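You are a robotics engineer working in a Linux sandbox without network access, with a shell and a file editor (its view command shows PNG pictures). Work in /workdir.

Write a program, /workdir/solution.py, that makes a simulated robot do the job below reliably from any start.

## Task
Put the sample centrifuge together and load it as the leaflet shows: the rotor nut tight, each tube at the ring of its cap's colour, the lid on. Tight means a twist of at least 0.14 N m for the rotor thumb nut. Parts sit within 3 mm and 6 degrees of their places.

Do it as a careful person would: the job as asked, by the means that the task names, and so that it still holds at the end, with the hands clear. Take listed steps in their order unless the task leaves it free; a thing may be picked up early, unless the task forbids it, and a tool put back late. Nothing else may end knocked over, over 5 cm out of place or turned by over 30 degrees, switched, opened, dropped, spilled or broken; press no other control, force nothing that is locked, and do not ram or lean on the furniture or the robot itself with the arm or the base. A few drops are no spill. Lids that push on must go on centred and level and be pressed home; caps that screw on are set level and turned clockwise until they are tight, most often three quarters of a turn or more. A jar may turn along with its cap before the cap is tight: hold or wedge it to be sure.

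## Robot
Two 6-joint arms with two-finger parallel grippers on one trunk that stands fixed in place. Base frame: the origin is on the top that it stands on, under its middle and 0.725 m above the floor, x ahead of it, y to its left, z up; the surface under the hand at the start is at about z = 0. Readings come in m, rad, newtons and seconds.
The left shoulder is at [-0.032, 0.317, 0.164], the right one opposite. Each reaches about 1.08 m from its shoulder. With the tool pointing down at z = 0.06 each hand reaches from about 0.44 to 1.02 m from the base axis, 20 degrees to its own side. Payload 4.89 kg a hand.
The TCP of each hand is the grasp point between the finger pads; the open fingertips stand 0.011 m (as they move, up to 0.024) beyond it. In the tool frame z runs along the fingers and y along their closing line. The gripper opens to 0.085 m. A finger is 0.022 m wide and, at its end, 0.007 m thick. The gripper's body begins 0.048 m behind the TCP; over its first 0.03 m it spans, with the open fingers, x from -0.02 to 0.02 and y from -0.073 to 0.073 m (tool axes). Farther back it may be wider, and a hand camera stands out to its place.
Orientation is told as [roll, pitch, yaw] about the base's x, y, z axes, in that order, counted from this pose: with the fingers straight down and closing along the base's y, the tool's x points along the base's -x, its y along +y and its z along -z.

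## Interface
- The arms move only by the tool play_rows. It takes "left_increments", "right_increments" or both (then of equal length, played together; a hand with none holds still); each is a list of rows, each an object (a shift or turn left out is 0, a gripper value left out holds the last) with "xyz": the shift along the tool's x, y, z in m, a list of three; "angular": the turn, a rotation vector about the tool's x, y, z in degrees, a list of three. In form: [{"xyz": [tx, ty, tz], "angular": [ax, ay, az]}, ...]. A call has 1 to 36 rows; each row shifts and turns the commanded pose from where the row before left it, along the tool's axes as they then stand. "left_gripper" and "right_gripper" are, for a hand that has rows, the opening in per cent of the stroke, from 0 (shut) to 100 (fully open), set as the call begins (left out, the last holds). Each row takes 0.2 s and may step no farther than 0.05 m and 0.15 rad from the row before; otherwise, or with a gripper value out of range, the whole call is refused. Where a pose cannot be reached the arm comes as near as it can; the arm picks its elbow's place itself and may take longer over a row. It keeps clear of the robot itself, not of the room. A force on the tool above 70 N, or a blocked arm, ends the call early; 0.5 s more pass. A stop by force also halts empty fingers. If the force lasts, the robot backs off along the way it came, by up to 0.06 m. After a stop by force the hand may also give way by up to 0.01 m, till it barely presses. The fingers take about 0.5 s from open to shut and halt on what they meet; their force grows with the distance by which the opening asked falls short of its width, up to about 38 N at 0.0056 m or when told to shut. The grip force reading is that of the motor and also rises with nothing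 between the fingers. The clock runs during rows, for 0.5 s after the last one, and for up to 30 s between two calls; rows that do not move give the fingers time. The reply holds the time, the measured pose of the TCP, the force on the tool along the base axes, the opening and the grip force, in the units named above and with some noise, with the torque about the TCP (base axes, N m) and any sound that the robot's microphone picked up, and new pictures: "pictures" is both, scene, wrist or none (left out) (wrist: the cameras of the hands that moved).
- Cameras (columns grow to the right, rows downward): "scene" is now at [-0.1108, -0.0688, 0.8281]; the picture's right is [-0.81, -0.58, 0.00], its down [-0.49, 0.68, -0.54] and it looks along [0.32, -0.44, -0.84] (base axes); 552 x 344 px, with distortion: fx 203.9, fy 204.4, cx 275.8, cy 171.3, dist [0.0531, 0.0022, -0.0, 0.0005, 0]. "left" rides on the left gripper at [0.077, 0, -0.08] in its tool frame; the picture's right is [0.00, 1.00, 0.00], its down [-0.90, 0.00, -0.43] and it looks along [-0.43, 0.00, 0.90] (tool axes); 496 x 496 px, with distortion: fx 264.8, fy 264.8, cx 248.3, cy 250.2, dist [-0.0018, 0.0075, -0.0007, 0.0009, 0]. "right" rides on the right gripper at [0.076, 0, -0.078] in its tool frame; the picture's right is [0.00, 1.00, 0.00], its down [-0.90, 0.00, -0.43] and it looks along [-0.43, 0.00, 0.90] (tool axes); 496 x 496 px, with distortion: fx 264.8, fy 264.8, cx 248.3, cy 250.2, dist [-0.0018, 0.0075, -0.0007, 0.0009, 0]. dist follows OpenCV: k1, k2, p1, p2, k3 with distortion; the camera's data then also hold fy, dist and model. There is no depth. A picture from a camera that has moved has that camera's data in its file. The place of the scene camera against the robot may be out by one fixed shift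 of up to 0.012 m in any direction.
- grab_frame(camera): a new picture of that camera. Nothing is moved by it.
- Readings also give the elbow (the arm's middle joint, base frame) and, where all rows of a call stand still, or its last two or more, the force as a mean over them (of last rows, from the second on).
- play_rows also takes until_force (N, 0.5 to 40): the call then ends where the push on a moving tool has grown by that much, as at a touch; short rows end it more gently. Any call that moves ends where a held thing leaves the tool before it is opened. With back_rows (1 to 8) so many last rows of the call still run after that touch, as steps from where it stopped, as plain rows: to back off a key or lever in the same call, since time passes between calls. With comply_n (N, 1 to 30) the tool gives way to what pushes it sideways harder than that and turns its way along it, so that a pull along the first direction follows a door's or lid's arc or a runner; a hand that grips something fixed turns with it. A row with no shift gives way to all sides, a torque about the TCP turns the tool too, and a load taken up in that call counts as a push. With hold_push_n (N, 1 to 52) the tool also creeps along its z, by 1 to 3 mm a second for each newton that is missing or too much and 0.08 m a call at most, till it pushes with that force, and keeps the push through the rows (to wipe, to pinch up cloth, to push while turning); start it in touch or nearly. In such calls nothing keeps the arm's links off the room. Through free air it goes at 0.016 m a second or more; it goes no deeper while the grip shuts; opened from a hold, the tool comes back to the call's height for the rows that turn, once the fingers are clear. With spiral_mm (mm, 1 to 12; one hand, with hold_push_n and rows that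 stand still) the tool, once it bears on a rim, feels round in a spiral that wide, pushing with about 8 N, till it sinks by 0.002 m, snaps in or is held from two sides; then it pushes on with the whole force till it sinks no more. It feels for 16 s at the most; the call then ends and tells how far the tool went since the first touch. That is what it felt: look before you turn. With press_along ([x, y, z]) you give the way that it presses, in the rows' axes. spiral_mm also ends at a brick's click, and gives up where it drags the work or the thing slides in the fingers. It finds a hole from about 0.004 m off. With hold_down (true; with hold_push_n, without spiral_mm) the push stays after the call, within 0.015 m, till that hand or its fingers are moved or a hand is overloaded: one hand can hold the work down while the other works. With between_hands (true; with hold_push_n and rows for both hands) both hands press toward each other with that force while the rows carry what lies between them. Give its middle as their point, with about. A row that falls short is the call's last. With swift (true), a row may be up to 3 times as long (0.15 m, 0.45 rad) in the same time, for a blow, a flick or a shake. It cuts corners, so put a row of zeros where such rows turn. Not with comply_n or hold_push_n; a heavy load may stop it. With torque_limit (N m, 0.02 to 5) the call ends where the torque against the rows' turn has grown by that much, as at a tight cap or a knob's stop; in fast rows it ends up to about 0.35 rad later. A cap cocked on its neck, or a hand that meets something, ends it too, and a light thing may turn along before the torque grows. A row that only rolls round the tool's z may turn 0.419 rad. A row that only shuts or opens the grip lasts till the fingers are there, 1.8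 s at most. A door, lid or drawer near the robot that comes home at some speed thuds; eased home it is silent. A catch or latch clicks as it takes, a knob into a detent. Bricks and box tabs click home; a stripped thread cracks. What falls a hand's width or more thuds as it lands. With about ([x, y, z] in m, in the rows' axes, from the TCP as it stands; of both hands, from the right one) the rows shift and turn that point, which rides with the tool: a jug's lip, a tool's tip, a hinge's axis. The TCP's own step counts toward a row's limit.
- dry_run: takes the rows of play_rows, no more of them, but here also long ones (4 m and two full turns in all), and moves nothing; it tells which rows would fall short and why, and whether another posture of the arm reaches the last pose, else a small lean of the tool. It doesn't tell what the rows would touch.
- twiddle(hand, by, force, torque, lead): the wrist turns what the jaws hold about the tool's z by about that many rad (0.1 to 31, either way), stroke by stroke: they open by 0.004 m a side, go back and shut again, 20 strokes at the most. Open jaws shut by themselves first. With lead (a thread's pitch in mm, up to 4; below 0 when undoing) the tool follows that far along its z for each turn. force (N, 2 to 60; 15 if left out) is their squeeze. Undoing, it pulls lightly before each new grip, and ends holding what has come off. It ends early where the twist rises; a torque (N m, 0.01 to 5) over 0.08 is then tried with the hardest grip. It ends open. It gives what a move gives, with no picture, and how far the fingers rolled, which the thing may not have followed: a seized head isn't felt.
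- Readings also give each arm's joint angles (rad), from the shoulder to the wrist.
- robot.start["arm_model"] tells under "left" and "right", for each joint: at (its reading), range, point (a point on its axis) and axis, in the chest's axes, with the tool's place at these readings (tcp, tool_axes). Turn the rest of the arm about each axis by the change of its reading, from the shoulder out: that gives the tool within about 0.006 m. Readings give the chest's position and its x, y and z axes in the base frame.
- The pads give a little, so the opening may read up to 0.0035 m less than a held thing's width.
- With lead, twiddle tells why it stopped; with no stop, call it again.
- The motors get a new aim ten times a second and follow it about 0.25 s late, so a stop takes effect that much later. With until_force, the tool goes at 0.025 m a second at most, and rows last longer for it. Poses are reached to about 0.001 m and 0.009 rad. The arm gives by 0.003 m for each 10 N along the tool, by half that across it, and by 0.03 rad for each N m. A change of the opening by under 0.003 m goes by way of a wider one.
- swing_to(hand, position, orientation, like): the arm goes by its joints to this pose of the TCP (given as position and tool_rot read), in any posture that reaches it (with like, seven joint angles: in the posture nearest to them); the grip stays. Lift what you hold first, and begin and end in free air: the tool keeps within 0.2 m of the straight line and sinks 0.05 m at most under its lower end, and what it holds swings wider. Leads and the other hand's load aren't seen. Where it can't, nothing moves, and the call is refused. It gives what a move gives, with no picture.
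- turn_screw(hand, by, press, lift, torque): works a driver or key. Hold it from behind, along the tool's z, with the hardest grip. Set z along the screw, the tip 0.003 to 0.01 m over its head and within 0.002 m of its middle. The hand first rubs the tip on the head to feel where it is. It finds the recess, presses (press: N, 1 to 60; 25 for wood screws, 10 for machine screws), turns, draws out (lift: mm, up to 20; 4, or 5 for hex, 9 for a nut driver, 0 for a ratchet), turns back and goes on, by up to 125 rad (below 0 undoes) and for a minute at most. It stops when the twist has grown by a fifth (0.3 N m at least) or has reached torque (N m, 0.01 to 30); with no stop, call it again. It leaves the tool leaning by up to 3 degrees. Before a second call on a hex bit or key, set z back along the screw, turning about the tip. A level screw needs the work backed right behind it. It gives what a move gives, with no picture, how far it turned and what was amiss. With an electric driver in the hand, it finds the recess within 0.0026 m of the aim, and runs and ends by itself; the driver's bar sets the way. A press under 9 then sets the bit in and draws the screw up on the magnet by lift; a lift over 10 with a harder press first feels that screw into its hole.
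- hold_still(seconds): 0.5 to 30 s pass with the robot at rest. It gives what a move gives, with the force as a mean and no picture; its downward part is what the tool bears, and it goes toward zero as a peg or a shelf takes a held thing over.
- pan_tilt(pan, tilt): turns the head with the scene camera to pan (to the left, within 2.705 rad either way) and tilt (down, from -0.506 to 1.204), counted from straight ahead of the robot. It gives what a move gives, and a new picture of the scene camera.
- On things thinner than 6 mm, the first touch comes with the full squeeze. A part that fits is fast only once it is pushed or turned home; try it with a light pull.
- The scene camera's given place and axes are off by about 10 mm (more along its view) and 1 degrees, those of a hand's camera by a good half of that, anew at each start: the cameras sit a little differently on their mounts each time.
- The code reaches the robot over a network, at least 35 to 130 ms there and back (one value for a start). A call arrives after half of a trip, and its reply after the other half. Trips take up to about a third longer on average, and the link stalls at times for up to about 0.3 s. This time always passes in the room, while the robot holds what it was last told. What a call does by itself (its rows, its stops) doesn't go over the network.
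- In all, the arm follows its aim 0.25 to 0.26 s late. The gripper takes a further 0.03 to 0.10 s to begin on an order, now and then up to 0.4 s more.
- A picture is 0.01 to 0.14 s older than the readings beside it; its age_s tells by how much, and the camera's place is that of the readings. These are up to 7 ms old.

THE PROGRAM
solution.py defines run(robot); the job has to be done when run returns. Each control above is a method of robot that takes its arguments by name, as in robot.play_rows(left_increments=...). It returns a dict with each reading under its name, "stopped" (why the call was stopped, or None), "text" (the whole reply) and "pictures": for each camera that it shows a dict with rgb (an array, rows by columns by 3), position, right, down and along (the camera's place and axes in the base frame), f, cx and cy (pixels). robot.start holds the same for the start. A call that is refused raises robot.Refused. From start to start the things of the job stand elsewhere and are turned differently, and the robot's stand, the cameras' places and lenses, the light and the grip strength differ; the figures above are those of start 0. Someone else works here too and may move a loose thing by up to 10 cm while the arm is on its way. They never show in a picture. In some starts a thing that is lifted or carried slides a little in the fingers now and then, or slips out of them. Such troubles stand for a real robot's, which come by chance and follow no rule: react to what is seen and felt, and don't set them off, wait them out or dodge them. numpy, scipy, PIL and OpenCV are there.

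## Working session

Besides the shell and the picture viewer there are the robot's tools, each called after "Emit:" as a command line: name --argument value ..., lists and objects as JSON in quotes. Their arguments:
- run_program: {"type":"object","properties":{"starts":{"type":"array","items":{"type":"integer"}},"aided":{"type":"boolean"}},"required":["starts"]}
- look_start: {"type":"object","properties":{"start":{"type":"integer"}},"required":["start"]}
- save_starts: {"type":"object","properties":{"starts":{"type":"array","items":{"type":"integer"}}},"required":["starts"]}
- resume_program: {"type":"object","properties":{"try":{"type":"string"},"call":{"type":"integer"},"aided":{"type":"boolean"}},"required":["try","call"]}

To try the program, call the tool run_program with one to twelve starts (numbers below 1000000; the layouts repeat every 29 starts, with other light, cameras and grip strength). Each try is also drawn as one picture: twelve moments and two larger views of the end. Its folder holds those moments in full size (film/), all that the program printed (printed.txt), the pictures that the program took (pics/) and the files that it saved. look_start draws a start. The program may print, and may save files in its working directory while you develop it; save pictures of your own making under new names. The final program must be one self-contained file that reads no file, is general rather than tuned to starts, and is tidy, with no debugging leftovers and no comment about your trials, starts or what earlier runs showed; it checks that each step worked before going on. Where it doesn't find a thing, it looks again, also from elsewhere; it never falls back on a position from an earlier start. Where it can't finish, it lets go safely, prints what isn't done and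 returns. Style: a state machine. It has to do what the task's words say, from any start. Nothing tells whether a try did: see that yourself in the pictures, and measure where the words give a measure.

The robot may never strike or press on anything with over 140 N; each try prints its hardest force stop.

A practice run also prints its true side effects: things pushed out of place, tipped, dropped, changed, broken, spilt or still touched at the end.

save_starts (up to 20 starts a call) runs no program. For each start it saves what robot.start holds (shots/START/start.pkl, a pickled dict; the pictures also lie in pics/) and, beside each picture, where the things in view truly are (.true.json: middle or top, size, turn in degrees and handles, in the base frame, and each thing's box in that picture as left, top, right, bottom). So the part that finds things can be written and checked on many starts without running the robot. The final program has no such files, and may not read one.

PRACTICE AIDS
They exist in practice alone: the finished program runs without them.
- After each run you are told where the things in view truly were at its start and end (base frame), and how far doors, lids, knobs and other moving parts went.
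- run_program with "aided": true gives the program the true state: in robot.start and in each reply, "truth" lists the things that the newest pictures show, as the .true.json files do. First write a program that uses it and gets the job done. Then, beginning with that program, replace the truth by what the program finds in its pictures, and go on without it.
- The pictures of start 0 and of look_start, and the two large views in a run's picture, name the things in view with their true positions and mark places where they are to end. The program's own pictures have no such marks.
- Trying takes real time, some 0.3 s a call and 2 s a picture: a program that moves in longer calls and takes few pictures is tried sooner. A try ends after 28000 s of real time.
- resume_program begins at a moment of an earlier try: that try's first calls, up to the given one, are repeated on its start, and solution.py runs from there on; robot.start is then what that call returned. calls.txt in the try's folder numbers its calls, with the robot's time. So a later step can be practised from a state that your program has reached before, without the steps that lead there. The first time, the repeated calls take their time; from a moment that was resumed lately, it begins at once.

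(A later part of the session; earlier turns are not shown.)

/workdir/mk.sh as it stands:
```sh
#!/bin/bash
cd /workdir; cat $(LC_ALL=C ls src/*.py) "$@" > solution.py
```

View /workdir/m.png

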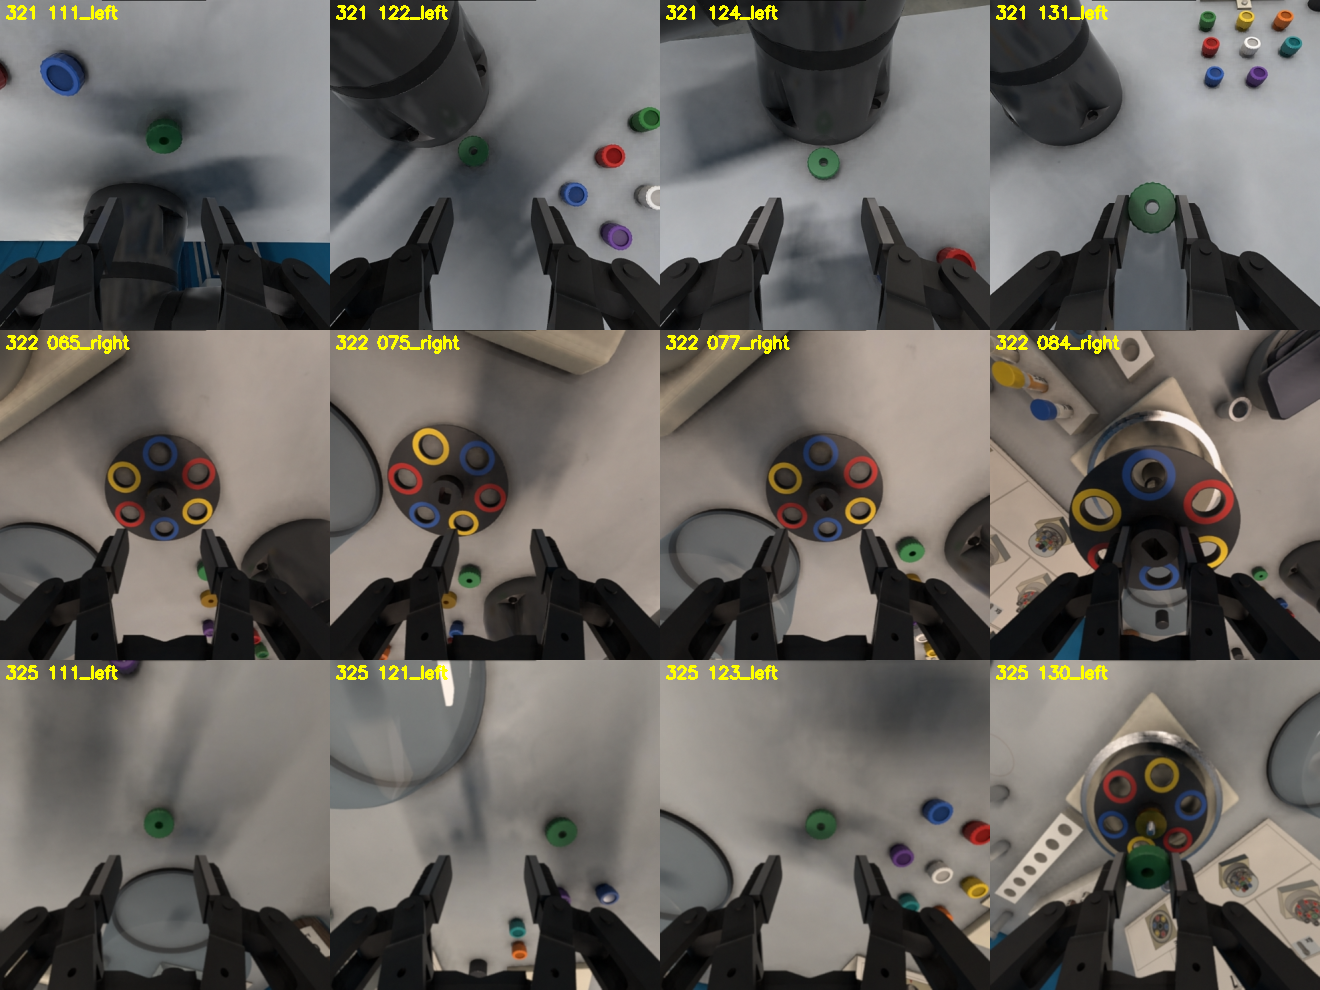

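```bash
cd /workdir; ./mk.sh; python3 - <<'E'
import ast,re
s=open('solution.py').read(); t=ast.parse(s)
print(len(s.splitlines()),'lines; longest',max(map(len,s.splitlines())))
names=[n.name for n in ast.walk(t) if isinstance(n,(ast.FunctionDef,ast.ClassDef))]
print('once:',[n for n in set(names) if len(re.findall(r'\b'+n+r'\b',s,re.I))<2])
print(re.findall(r'.*(?:open\(|pickle|truth|TODO|debug).*',s))
E
md5sum solution.py; cp solution.py dev/final_074.py; rm -rf dev/src_074; cp -r src dev/src_074
```

```text
2488 lines; longest 120
once: ['__str__']
[]
e4ea7c3ddcbf6963736690959d1887d6  solution.py
```

Emit:
run_program --starts '[323,352,342,326,327,328]'

```text
start 323: the program ran to its end; ended at 930 s after 337 calls; force stops 0; side effects: none; picture: runs/074_start323/film.png
truly, at the start (base frame, m): rotor middle [0.144, -0.268, 0.013], turned 3.0 degrees; clamp washer middle [0.267, -0.112, 0.005], turned -145.0 degrees; steel bucket middle [0.508, -0.854, 0.032], turned -57.0 degrees; red capped tube middle [0.376, -0.723, 0.056], turned -89.0 degrees; steel bucket middle [0.357, -0.894, 0.032], turned 67.0 degrees; blue capped tube middle [0.373, -0.6, 0.056], turned -89.0 degrees; steel bucket middle [0.314, -0.743, 0.032], turned 0.0 degrees; yellow capped tube middle [0.374, -0.641, 0.056], turned -89.0 degrees; steel bucket middle [0.161, -0.68, 0.032], turned 2.0 degrees; red capped tube middle [0.378, -0.805, 0.056], turned -89.0 degrees; steel bucket middle [0.297, -0.876, 0.032], turned 92.0 degrees; blue capped tube middle [0.375, -0.682, 0.056], turned -89.0 degrees; yellow capped tube middle [0.377, -0.764, 0.056], turned -89.0 degrees; dome lid middle [0.481, -0.166, 0.05], turned 104.0 degrees; rotor thumb nut middle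 [0.296, -0.03, 0.008], turned 173.0 degrees; purple filter middle [0.325, 0.048, 0.009], turned -90.0 degrees
truly, at the end (base frame, m): rotor middle [0.33, -0.44, 0.116], turned -89.0 degrees; clamp washer middle [0.33, -0.44, 0.134], turned 130.0 degrees; steel bucket middle [0.305, -0.399, 0.09], turned 110.0 degrees; red capped tube middle [0.376, -0.439, 0.112], turned 1.0 degrees; steel bucket middle [0.376, -0.439, 0.09], turned 147.0 degrees; blue capped tube middle [0.352, -0.4, 0.112], turned 17.0 degrees; steel bucket middle [0.354, -0.48, 0.09], turned -31.0 degrees; yellow capped tube middle [0.354, -0.479, 0.112], turned -68.0 degrees; steel bucket middle [0.307, -0.481, 0.09], turned -99.0 degrees; red capped tube middle [0.284, -0.441, 0.112], turned -27.0 degrees; steel bucket middle [0.283, -0.441, 0.09], turned 126.0 degrees; blue capped tube middle [0.307, -0.481, 0.112], turned -152.0 degrees; steel bucket middle [0.353, -0.399, 0.09], turned -47.0 degrees; yellow capped tube middle [0.306, -0.399, 0.112], turned 95.0 degrees; dome lid middle [0.33, -0.44, 0.145], turned 58.0 degrees; rotor thumb nut middle [0.33, -0.44, 0.146], turned 84.0 degrees
Done: the centrifuge is loaded and shut.

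start 352: the program ran to its end; ended at 1011 s after 358 calls; force stops 0; side effects: none; picture: runs/074_start352/film.png
truly, at the start (base frame, m): rotor middle [0.144, -0.268, 0.013], turned 3.0 degrees; clamp washer middle [0.267, -0.112, 0.005], turned -145.0 degrees; steel bucket middle [0.508, -0.854, 0.032], turned -57.0 degrees; red capped tube middle [0.376, -0.723, 0.056], turned -89.0 degrees; steel bucket middle [0.357, -0.894, 0.032], turned 67.0 degrees; blue capped tube middle [0.373, -0.6, 0.056], turned -89.0 degrees; steel bucket middle [0.314, -0.743, 0.032], turned 0.0 degrees; yellow capped tube middle [0.374, -0.641, 0.056], turned -89.0 degrees; steel bucket middle [0.161, -0.68, 0.032], turned 2.0 degrees; red capped tube middle [0.378, -0.805, 0.056], turned -89.0 degrees; steel bucket middle [0.297, -0.876, 0.032], turned 92.0 degrees; blue capped tube middle [0.375, -0.682, 0.056], turned -89.0 degrees; steel bucket middle [0.088, -0.763, 0.032], turned -105.0 degrees; yellow capped tube middle [0.377, -0.764, 0.056], turned -89.0 degrees; dome lid middle [0.481, -0.166, 0.05], turned 104.0 degrees; rotor thumb nut middle [0.296, -0.03, 0.008], turned 173.0 degrees
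truly, at the end (base frame, m): rotor middle [0.331, -0.44, 0.116], turned -90.0 degrees; clamp washer middle [0.331, -0.44, 0.134], turned 128.0 degrees; steel bucket middle [0.378, -0.439, 0.09], turned -12.0 degrees; red capped tube middle [0.378, -0.44, 0.112], turned 9.0 degrees; steel bucket middle [0.354, -0.399, 0.09], turned -155.0 degrees; blue capped tube middle [0.353, -0.399, 0.112], turned 16.0 degrees; steel bucket middle [0.307, -0.4, 0.09], turned 145.0 degrees; yellow capped tube middle [0.354, -0.481, 0.112], turned -69.0 degrees; steel bucket middle [0.354, -0.481, 0.09], turned -60.0 degrees; red capped tube middle [0.284, -0.441, 0.112], turned -29.0 degrees; steel bucket middle [0.284, -0.44, 0.09], turned 122.0 degrees; blue capped tube middle [0.308, -0.479, 0.112], turned -154.0 degrees; steel bucket middle [0.308, -0.48, 0.09], turned 152.0 degrees; yellow capped tube middle [0.307, -0.4, 0.112], turned 93.0 degrees; dome lid middle [0.331, -0.44, 0.145], turned 58.0 degrees; rotor thumb nut middle [0.33, -0.44, 0.146], turned 103.0 degrees
carry: the right arm did not arrive: stopped in row 8 (right hand): the held thing left the tool; the commanded pose is now the measured one
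Done: the centrifuge is loaded and shut.

start 342: the program ran to its end; ended at 867 s after 339 calls; force stops 0; side effects: none; picture: runs/074_start342/film.png
truly, at the start (base frame, m): rotor middle [0.267, -0.272, 0.013], turned -94.0 degrees; clamp washer middle [0.286, -0.115, 0.005], turned 35.0 degrees; red capped tube middle [0.343, -0.804, 0.056], turned -86.0 degrees; blue capped tube middle [0.334, -0.681, 0.056], turned -86.0 degrees; steel bucket middle [0.371, -0.962, 0.032], turned 157.0 degrees; yellow capped tube middle [0.337, -0.722, 0.056], turned -86.0 degrees; steel bucket middle [0.091, -0.85, 0.032], turned -169.0 degrees; red capped tube middle [0.349, -0.885, 0.056], turned -86.0 degrees; steel bucket middle [0.174, -0.99, 0.032], turned 86.0 degrees; blue capped tube middle [0.34, -0.763, 0.056], turned -86.0 degrees; steel bucket middle [0.078, -0.721, 0.032], turned -143.0 degrees; yellow capped tube middle [0.346, -0.844, 0.056], turned -86.0 degrees; dome lid middle [0.488, -0.32, 0.05], turned -101.0 degrees; rotor thumb nut middle [0.498, -0.151, 0.008], turned 134.0 degrees; bucket holder middle [0.265, -0.79, 0.016], turned -90.0 degrees; teal filter middle [0.385, 0.004, 0.009], turned -90.0 degrees
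truly, at the end (base frame, m): rotor middle [0.33, -0.539, 0.116], turned 90.0 degrees; clamp washer middle [0.331, -0.539, 0.134], turned -8.0 degrees; steel bucket middle [0.284, -0.539, 0.09], turned 113.0 degrees; red capped tube middle [0.285, -0.539, 0.112], turned 177.0 degrees; steel bucket middle [0.353, -0.499, 0.09], turned 162.0 degrees; blue capped tube middle [0.353, -0.5, 0.112], turned 18.0 degrees; steel bucket middle [0.306, -0.499, 0.09], turned -30.0 degrees; yellow capped tube middle [0.353, -0.579, 0.112], turned -69.0 degrees; steel bucket middle [0.354, -0.58, 0.09], turned -131.0 degrees; red capped tube middle [0.376, -0.539, 0.112], turned 3.0 degrees; steel bucket middle [0.377, -0.539, 0.09], turned 179.0 degrees; blue capped tube middle [0.308, -0.579, 0.112], turned -140.0 degrees; steel bucket middle [0.308, -0.58, 0.09], turned -148.0 degrees; yellow capped tube middle [0.306, -0.498, 0.112], turned 88.0 degrees; dome lid middle [0.331, -0.54, 0.145], turned -145.0 degrees; rotor thumb nut middle [0.33, -0.54, 0.146], turned 105.0 degrees
fit: the rotor stays 6 mm above its seat
Done: the centrifuge is loaded and shut.

start 326: the program ran to its end; ended at 921 s after 340 calls; force stops 0; side effects: none; picture: runs/074_start326/film.png
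truly, at the start (base frame, m): rotor middle [0.214, 0.226, 0.013], turned -72.0 degrees; clamp washer middle [0.12, 0.09, 0.005], turned -113.0 degrees; steel bucket middle [0.124, -0.118, 0.032], turned -73.0 degrees; red capped tube middle [0.306, -0.267, 0.056], turned -83.0 degrees; steel bucket middle [0.42, -0.071, 0.032], turned 140.0 degrees; blue capped tube middle [0.292, -0.145, 0.056], turned -83.0 degrees; steel bucket middle [0.458, -0.425, 0.032], turned 94.0 degrees; yellow capped tube middle [0.296, -0.186, 0.056], turned -83.0 degrees; steel bucket middle [0.053, -0.144, 0.032], turned -70.0 degrees; red capped tube middle [0.316, -0.348, 0.056], turned -83.0 degrees; steel bucket middle [0.416, -0.262, 0.032], turned 174.0 degrees; blue capped tube middle [0.301, -0.226, 0.056], turned -83.0 degrees; steel bucket middle [0.402, -0.188, 0.032], turned -69.0 degrees; yellow capped tube middle [0.311, -0.308, 0.056], turned -83.0 degrees; dome lid middle [0.459, 0.257, 0.05], turned 176.0 degrees; rotor thumb nut middle [0.19, 0.362, 0.008], turned 12.0 degrees
truly, at the end (base frame, m): rotor middle [0.28, 0.01, 0.116], turned -91.0 degrees; clamp washer middle [0.28, 0.01, 0.134], turned -18.0 degrees; steel bucket middle [0.257, 0.051, 0.09], turned 119.0 degrees; red capped tube middle [0.234, 0.01, 0.112], turned 5.0 degrees; steel bucket middle [0.303, -0.031, 0.09], turned 84.0 degrees; blue capped tube middle [0.303, 0.05, 0.112], turned 16.0 degrees; steel bucket middle [0.257, -0.03, 0.09], turned -127.0 degrees; yellow capped tube middle [0.302, -0.03, 0.112], turned -68.0 degrees; steel bucket middle [0.304, 0.05, 0.09], turned 78.0 degrees; red capped tube middle [0.327, 0.01, 0.112], turned -9.0 degrees; steel bucket middle [0.233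, 0.01, 0.09], turned -15.0 degrees; blue capped tube middle [0.257, -0.03, 0.112], turned -152.0 degrees; steel bucket middle [0.327, 0.01, 0.09], turned -89.0 degrees; yellow capped tube middle [0.258, 0.051, 0.112], turned 42.0 degrees; dome lid middle [0.28, 0.01, 0.145], turned 141.0 degrees; rotor thumb nut middle [0.28, 0.01, 0.146], turned 68.0 degrees
Done: the centrifuge is loaded and shut.

start 327: the program ran to its end; ended at 891 s after 333 calls; force stops 0; side effects: none; picture: runs/074_start327/film.png
truly, at the start (base frame, m): rotor middle [0.184, 0.225, 0.013], turned -29.0 degrees; clamp washer middle [0.331, 0.413, 0.005], turned -90.0 degrees; steel bucket middle [0.185, -0.319, 0.032], turned -114.0 degrees; red capped tube middle [0.374, -0.258, 0.056], turned -86.0 degrees; steel bucket middle [0.192, 0.074, 0.032], turned -54.0 degrees; blue capped tube middle [0.364, -0.135, 0.056], turned -86.0 degrees; steel bucket middle [0.452, -0.168, 0.032], turned 150.0 degrees; yellow capped tube middle [0.367, -0.176, 0.056], turned -86.0 degrees; steel bucket middle [0.117, -0.057, 0.032], turned 44.0 degrees; red capped tube middle [0.38, -0.339, 0.056], turned -86.0 degrees; steel bucket middle [0.464, -0.226, 0.032], turned 160.0 degrees; blue capped tube middle [0.37, -0.217, 0.056], turned -86.0 degrees; steel bucket middle [0.415, -0.404, 0.032], turned 78.0 degrees; yellow capped tube middle [0.377, -0.299, 0.056], turned -86.0 degrees; dome lid middle [0.535, 0.262, 0.05], turned -90.0 degrees; rotor thumb nut middle [0.349, 0.226, 0.008], turned -136.0 degrees
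truly, at the end (base frame, m): rotor middle [0.33, 0.01, 0.116], turned -90.0 degrees; clamp washer middle [0.33, 0.01, 0.134], turned -152.0 degrees; steel bucket middle [0.307, -0.031, 0.09], turned 43.0 degrees; red capped tube middle [0.284, 0.01, 0.112], turned 7.0 degrees; steel bucket middle [0.377, 0.01, 0.09], turned -44.0 degrees; blue capped tube middle [0.354, 0.051, 0.112], turned -54.0 degrees; steel bucket middle [0.283, 0.01, 0.09], turned -94.0 degrees; yellow capped tube middle [0.353, -0.031, 0.112], turned -64.0 degrees; steel bucket middle [0.306, 0.05, 0.09], turned -112.0 degrees; red capped tube middle [0.377, 0.01, 0.112], turned -10.0 degrees; steel bucket middle [0.353, -0.031, 0.09], turned 87.0 degrees; blue capped tube middle [0.307, -0.031, 0.112], turned 136.0 degrees; steel bucket middle [0.354, 0.051, 0.09], turned 47.0 degrees; yellow capped tube middle [0.307, 0.05, 0.112], turned 44.0 degrees; dome lid middle [0.331, 0.009, 0.145], turned -131.0 degrees; rotor thumb nut middle [0.33, 0.01, 0.146], turned -146.0 degrees
Done: the centrifuge is loaded and shut.

start 328: the program ran to its end; ended at 890 s after 329 calls; force stops 0; side effects: none; picture: runs/074_start328/film.png
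truly, at the start (base frame, m): rotor middle [0.188, -0.084, 0.013], turned -32.0 degrees; clamp washer middle [0.333, -0.176, 0.005], turned -122.0 degrees; steel bucket middle [0.416, -0.51, 0.032], turned 63.0 degrees; red capped tube middle [0.334, -0.604, 0.056], turned -94.0 degrees; steel bucket middle [0.18, -0.512, 0.032], turned 75.0 degrees; blue capped tube middle [0.344, -0.481, 0.056], turned -94.0 degrees; steel bucket middle [0.069, -0.652, 0.032], turned -110.0 degrees; yellow capped tube middle [0.341, -0.522, 0.056], turned -94.0 degrees; steel bucket middle [0.154, -0.288, 0.032], turned -50.0 degrees; red capped tube middle [0.328, -0.686, 0.056], turned -94.0 degrees; steel bucket middle [0.436, -0.613, 0.032], turned -97.0 degrees; blue capped tube middle [0.338, -0.563, 0.056], turned -94.0 degrees; steel bucket middle [0.393, -0.807, 0.032], turned 6.0 degrees; yellow capped tube middle [0.331, -0.645, 0.056], turned -94.0 degrees; dome lid middle [0.495, -0.048, 0.05], turned -172.0 degrees; rotor thumb nut middle [0.23, 0.064, 0.008], turned 88.0 degrees
truly, at the end (base frame, m): rotor middle [0.33, -0.339, 0.116], turned -90.0 degrees; clamp washer middle [0.33, -0.34, 0.134], turned -87.0 degrees; steel bucket middle [0.283, -0.34, 0.09], turned -86.0 degrees; red capped tube middle [0.284, -0.34, 0.112], turned 180.0 degrees; steel bucket middle [0.307, -0.38, 0.09], turned 170.0 degrees; blue capped tube middle [0.353, -0.3, 0.112], turned 8.0 degrees; steel bucket middle [0.307, -0.299, 0.09], turned 174.0 degrees; yellow capped tube middle [0.307, -0.3, 0.112], turned 121.0 degrees; steel bucket middle [0.353, -0.299, 0.09], turned 74.0 degrees; red capped tube middle [0.376, -0.339, 0.112], turned -5.0 degrees; steel bucket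 middle [0.377, -0.339, 0.09], turned -55.0 degrees; blue capped tube middle [0.308, -0.38, 0.112], turned -157.0 degrees; steel bucket middle [0.353, -0.38, 0.09], turned -4.0 degrees; yellow capped tube middle [0.353, -0.38, 0.112], turned -100.0 degrees; dome lid middle [0.331, -0.34, 0.145], turned 148.0 degrees; rotor thumb nut middle [0.33, -0.34, 0.146], turned -13.0 degrees
Done: the centrifuge is loaded and shut.
```

```bash
cd /workdir; for s in 342 352; do ls runs/074_start$s/pics | grep png | sed 's/.png//' | tr '\n' ' ' | cut -c1-900; echo; done; sed -n 50,110p runs/074_start342/calls.txt | tr '\n' ';'
```

```text
000_left 000_right 000_scene 002_right 009_right 014_left 019_left 024_left 027_left 032_left 034_left 040_right 042_right 047_right 050_right 052_right 055_right 058_right 061_right 065_right 068_right 071_right 078_right 099_right 107_right 109_right 116_right 125_right 127_right 134_right 142_right 144_right 160_right 162_right 168_right 178_right 180_right 187_right 195_right 197_right 204_right 214_right 216_right 222_right 232_right 234_right 240_right 247_right 249_right 255_right 262_right 264_right 270_right 280_right 282_right 288_right 298_right 300_right 306_right 315_right 317_right 323_right 330_right 332_right 339_right 346_right 348_right 354_right 363_right 365_right 371_right 382_right 

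000_left 000_right 000_scene 004_left 010_right 012_left 017_left 030_left 035_left 037_left 040_left 045_right 047_right 052_right 055_right 057_right 060_right 062_right 065_right 068_right 070_right 073_right 076_right 083_right 092_right 095_right 102_right 110_right 112_right 119_right 125_right 127_right 143_right 145_right 151_right 160_right 162_right 168_right 172_right 174_right 176_right 178_right 185_right 193_right 195_right 202_right 210_right 212_right 219_right 226_right 228_right 235_right 240_right 242_right 249_right 255_right 261_right 268_right 274_right 282_right 284_right 290_right 299_right 302_right 308_right 315_right 317_right 324_right 332_right 334_right 340_right 349_right 351_right 357_right 364_right 366_right 373_right 379_right 381_right 387_right 398_right 

50 130.3 s dry_run;51 134.1 s play_rows;52 138.6 s dry_run;53 143.9 s play_rows;54 147.6 s play_rows;55 148.8 s play_rows;56 150.3 s play_rows;57 152.1 s play_rows;58 152.2 s dry_run;59 155.7 s play_rows;60 157.5 s play_rows;61 158.5 s play_rows;62 159.4 s play_rows;63 160.4 s play_rows;64 163.2 s play_rows;65 168.1 s play_rows;66 169.2 s play_rows;67 173.7 s play_rows;68 174.7 s play_rows;69 175.6 s play_rows;70 180.2 s play_rows;71 181.3 s play_rows;72 182.3 s play_rows;73 185.9 s play_rows;74 187.0 s play_rows;75 189.0 s play_rows;76 189.1 s dry_run;77 195.0 s play_rows;78 197.7 s play_rows;79 198.6 s play_rows;80 203.8 s play_rows;81 205.6 s play_rows;82 207.3 s play_rows;83 208.7 s play_rows;84 209.0 s dry_run;85 215.8 s play_rows;86 219.5 s play_rows;87 220.6 s play_rows;88 222.2 s play_rows;89 223.9 s play_rows;90 224.1 s dry_run;91 228.6 s play_rows;92 230.2 s play_rows;93 231.2 s play_rows;94 232.1 s play_rows;95 233.1 s play_rows;96 236.0 s play_rows;97 237.4 s play_rows;98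 239.2 s play_rows;99 240.3 s play_rows;100 240.8 s dry_run;101 245.3 s play_rows;102 249.0 s play_rows;103 250.2 s play_rows;104 251.9 s play_rows;105 253.7 s play_rows;106 253.8 s dry_run;107 258.6 s play_rows;108 260.2 s play_rows;109 261.1 s play_rows;110 262.1 s play_rows;
```

```bash
cd /workdir; python3 - <<'E'
import cv2,numpy as np
rows=[('342',['055_right','058_right','071_right','078_right']),('342',['099_right','107_right']),('352',['168_right','172_right','174_right','176_right','178_right','185_right'])]
ims=[]
for s,fs in rows:
    for f in fs:
        im=cv2.resize(cv2.imread(f'runs/074_start{s}/pics/{f}.png'),(380,380),interpolation=cv2.INTER_AREA); cv2.putText(im,f'{s} {f}',(5,18),0,.55,(0,255,255),2); ims.append(im)
cv2.imwrite('m.png',np.vstack([np.hstack(ims[i:i+4]) for i in range(0,12,4)]))
E
```

```text
(no output)
```

View /workdir/m.png

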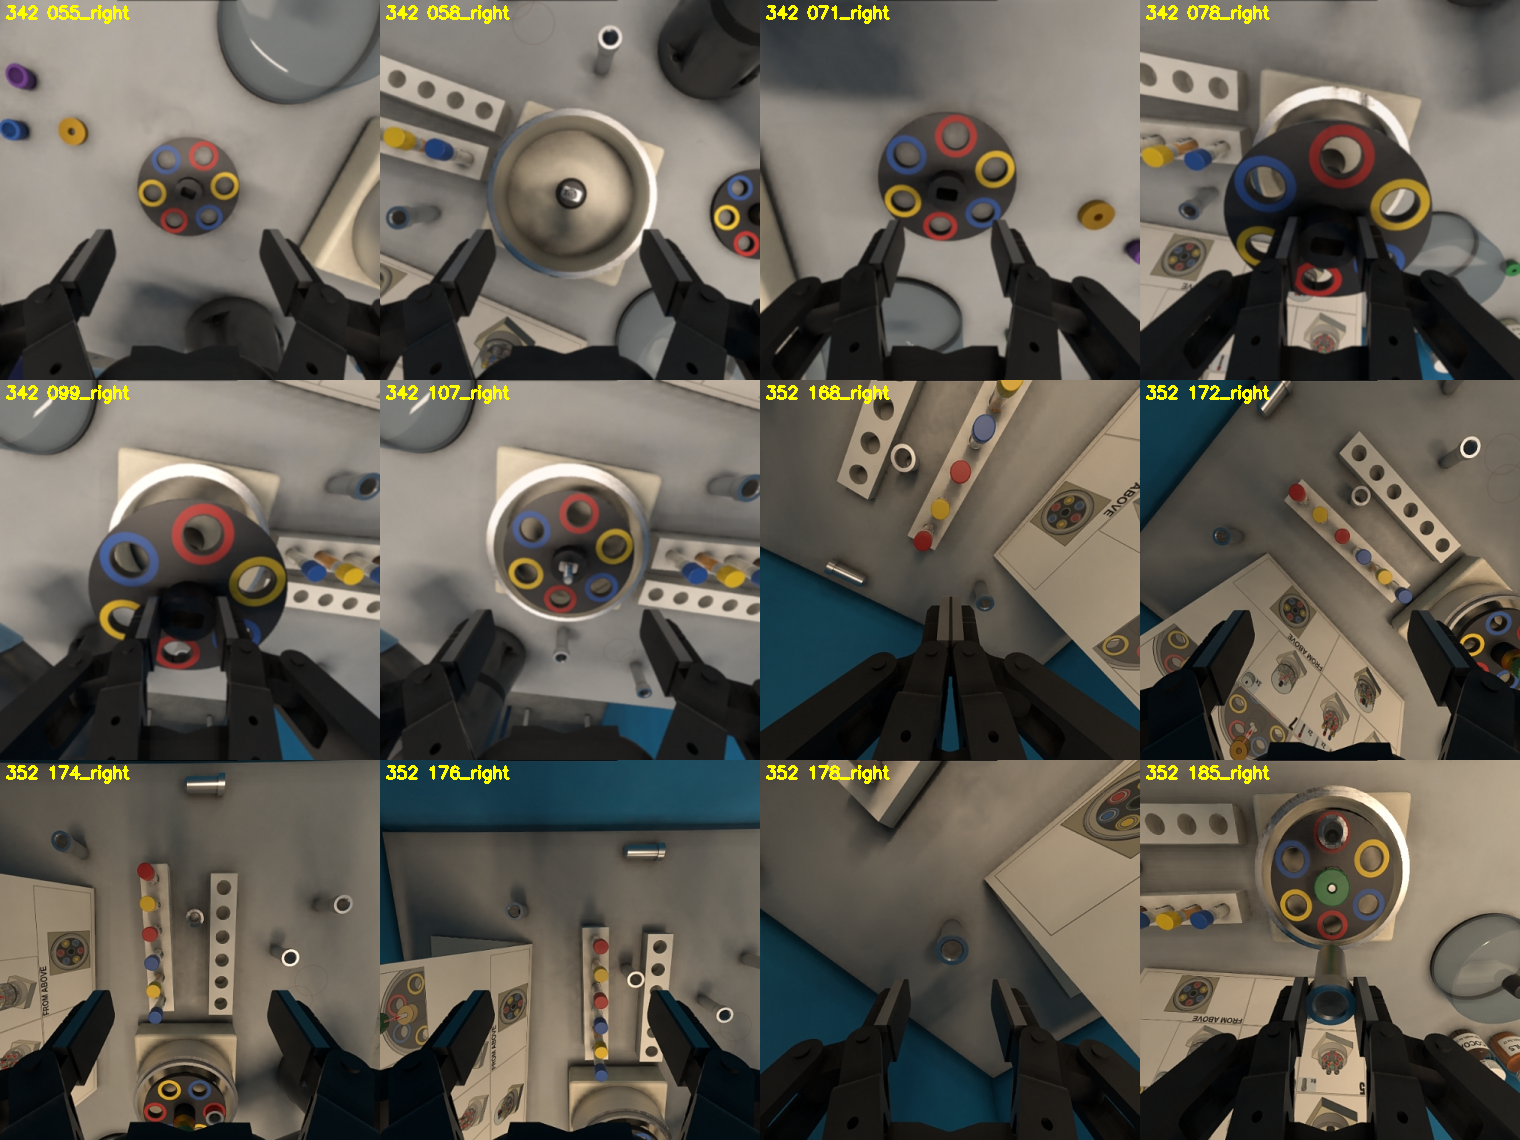

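```bash
cd /workdir; ./mk.sh dev/log.py
```

```text
(no output)
```

Emit:
run_program --starts '[342]'

```text
start 342: the program ran to its end; ended at 894 s after 350 calls; force stops 0; side effects: none; picture: runs/075_start342/film.png
truly, at the start (base frame, m): rotor middle [0.267, -0.272, 0.013], turned -94.0 degrees; clamp washer middle [0.286, -0.115, 0.005], turned 35.0 degrees; red capped tube middle [0.343, -0.804, 0.056], turned -86.0 degrees; blue capped tube middle [0.334, -0.681, 0.056], turned -86.0 degrees; steel bucket middle [0.371, -0.962, 0.032], turned 157.0 degrees; yellow capped tube middle [0.337, -0.722, 0.056], turned -86.0 degrees; steel bucket middle [0.091, -0.85, 0.032], turned -169.0 degrees; red capped tube middle [0.349, -0.885, 0.056], turned -86.0 degrees; steel bucket middle [0.174, -0.99, 0.032], turned 86.0 degrees; blue capped tube middle [0.34, -0.763, 0.056], turned -86.0 degrees; steel bucket middle [0.078, -0.721, 0.032], turned -143.0 degrees; yellow capped tube middle [0.346, -0.844, 0.056], turned -86.0 degrees; dome lid middle [0.488, -0.32, 0.05], turned -101.0 degrees; rotor thumb nut middle [0.498, -0.151, 0.008], turned 134.0 degrees; bucket holder middle [0.265, -0.79, 0.016], turned -90.0 degrees; teal filter middle [0.385, 0.004, 0.009], turned -90.0 degrees
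truly, at the end (base frame, m): rotor middle [0.33, -0.539, 0.116], turned -90.0 degrees; clamp washer middle [0.33, -0.539, 0.134], turned -45.0 degrees; steel bucket middle [0.284, -0.539, 0.09], turned 107.0 degrees; red capped tube middle [0.285, -0.54, 0.112], turned 177.0 degrees; steel bucket middle [0.353, -0.499, 0.09], turned 162.0 degrees; blue capped tube middle [0.353, -0.5, 0.112], turned 17.0 degrees; steel bucket middle [0.307, -0.499, 0.09], turned -47.0 degrees; yellow capped tube middle [0.353, -0.579, 0.112], turned -69.0 degrees; steel bucket middle [0.353, -0.579, 0.09], turned -131.0 degrees; red capped tube middle [0.377, -0.539, 0.112], turned 10.0 degrees; steel bucket middle [0.377, -0.539, 0.09], turned 179.0 degrees; blue capped tube middle [0.307, -0.58, 0.112], turned -140.0 degrees; steel bucket middle [0.307, -0.58, 0.09], turned -145.0 degrees; yellow capped tube middle [0.307, -0.499, 0.112], turned 84.0 degrees; dome lid middle [0.33, -0.54, 0.145], turned -145.0 degrees; rotor thumb nut middle [0.33, -0.54, 0.146], turned 87.0 degrees
grip: the washer did not come up
#87 slid washer [-0.7  0.   3.7] 0.018 0.88
Done: the centrifuge is loaded and shut.
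calls 350 time 894.1 pics 71 cpu 44 MB 542
```

```bash
cd /workdir; ./mk.sh; awk '/^MEASURE/{f=1} /washer\]/{exit} f{print}' runs/075_start342/log.txt | cut -c1-330 | head -80
```

```text
MEASURE [rotor] #41 t=85 cpu=5
    #43 r 32 {'right_gripper': 99.99999999999999} p[ 0.3641 -0.5268  0.1949] r[0.    0.447 0.356] w0.0853 F[-0.3, 0.4, -0.1] e[0.4 2.7 0.3] 
    #45 r 31 {'right_gripper': 99.99999999999999} p[ 0.2975 -0.556   0.1964] r[-0.002  0.44  -2.787] w0.0853 F[-0.9, -1.5, -0.4] e[-0.2 -2.5  1.8] 
  wall -1.0920000000000007 base [ 0.3302 -0.54   -0.0007] 1.572011124697026 [('rotor', '', 0.269, -0.271, 0.6)]
  walls off 0.008 -0.008
SURVEY [rotor] #45 t=101 cpu=7
    #47 r 25 {'right_gripper': 99.99999999999999} p[ 0.2228 -0.8018  0.2907] r[0.    0.25  0.007] w0.0853 F[0.0, 0.7, 0.9] e[ 2.8 -1.8  0.7] 
    #49 r 16 {'right_gripper': 99.99999999999999} p[ 0.3215 -0.7996  0.2899] r[0.    0.25  1.578] w0.0853 F[0.1, 0.7, 0.4] e[ 1.5  0.4 -0.1] 
  wall -1.0920000000000007 base [ 0.3302 -0.54   -0.0007] 1.572011124697026 [('rotor', '', 0.267, -0.273, np.float64(4.65)), ('washer', '', 0.286, -0.115, np.float64(4.88)), ('nut', '', 0.497, -0.15, np.float64(4.17)), ('bucket', '', 0.426, -0.723, np.float64(2.4)), ('bucket', '', 0.078, -0.721, np.float64(1.47)), ('bucket', '',
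  walls off 0.008 -0.000
CHOOSE [rotor] #49 t=123 cpu=22
  plan 2.81 right [ 0.2667 -0.2727]  0.1 0.0 True 
APPROACH [rotor] #49 t=123 cpu=24
    #51 r 24 {'right_gripper': 63.529411764705884} p[ 0.2651 -0.2731  0.103 ] r[0.003 0.001 0.1  ] w0.054 F[-0.5, -0.8, -0.1] e[-1.6 -0.4 -0.5] 
  spot ([0.2667, -0.2724, 0.0], [-0.0, 0.4, 0.0], np.float64(0.99))
GRIP [rotor] #51 t=132 cpu=24
    #52 r 14 {'until_force': 5} p[ 0.2667 -0.2735  0.0419] r[0.002 0.001 0.1  ] w0.054 F[0.7, 0.4, -0.7] e[-1.4 -1.5  0.9] 
    #53 r 3 {'until_force': 5} p[ 0.2666 -0.2733  0.0323] r[0.002 0.001 0.1  ] w0.054 F[0.6, -0.6, 0.9] e[-1.3 -2.3 -0.3] 
    #54 r 4 {'right_gripper': 0.0} p[ 0.2671 -0.2727  0.0323] r[0.002 0.001 0.1  ] w0.0335 F[-0.7, -0.1, -0.3] e[-0.8 -1.7 -0.3] 
    #55 r 6  p[ 0.2631 -0.273   0.1039] r[0.002 0.001 0.1  ] w0.0335 F[-0.1, 1.4, -1.8] e[-3.6 -0.6  0.4] 
CARRY [rotor] #55 t=140 cpu=24
    #57 r 15  p[ 0.3291 -0.5407  0.2222] r[0.002 0.004 0.18 ] w0.0335 F[0.2, -0.6, -1.0] e[-1.5 -0.8 -0.1] 
  in_hand rotor d [-0.1 -0.   0.2] turn [-0.002 -0.001  0.001] match 0.93
FIT [rotor] #57 t=144 cpu=24
    #58 r 5 {'until_force': 6} p[ 0.3303 -0.5408  0.2017] r[0.002 0.004 0.18 ] w0.0335 F[0.5, -0.3, -2.5] e[-0.2 -0.9 -0.8] 
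    #59 r 2 {'until_force': 6} p[ 0.3304 -0.5407  0.1985] r[0.002 0.004 0.18 ] w0.0335 F[0.8, 0.1, -0.8] e[-0.4 -1.4  0. ] 
    #60 r 2 {'until_force': 6} p[ 0.3317 -0.5403  0.1941] r[0.002 0.004 0.18 ] w0.0335 F[0.2, 0.0, -2.1] e[ 0.7 -1.6 -0.4] 
    #61 r 2 {'until_force': 6} p[ 0.3308 -0.5396  0.1906] r[0.002 0.004 0.18 ] w0.0335 F[0.6, -0.1, -1.2] e[ 0.7 -1.2  0.1] 
    #62 r 20 {'until_force': 7} p[ 0.3304 -0.539   0.1361] r[0.002 0.004 0.18 ] w0.0333 F[-0.1, 0.8, -1.5] e[ 0.4 -0.3  1.6] 
    #63 r 3 {'right_gripper': 54.11764705882352} p[ 0.3304 -0.539   0.1361] r[0.002 0.004 0.18 ] w0.0457 F[0.6, -0.4, 0.1] e[ 0.4 -0.3  1.6] 
    #64 r 6  p[ 0.3295 -0.539   0.2106] r[0.002 0.003 0.185] w0.0457 F[-0.5, 0.3, -0.4] e[-0.9  0.  -0.5] 
CHECK [rotor] #64 t=156 cpu=24
    #65 r 2 {'right_gripper': 99.99999999999999} p[ 0.3295 -0.5391  0.2107] r[0.    0.002 0.189] w0.0853 F[-0.5, 0.6, 0.0] e[-0.9 -0.1 -0.4] 
```

```bash
cd /workdir; md5sum solution.py dev/final_074.py
```

```text
e4ea7c3ddcbf6963736690959d1887d6  solution.py
e4ea7c3ddcbf6963736690959d1887d6  dev/final_074.py
```

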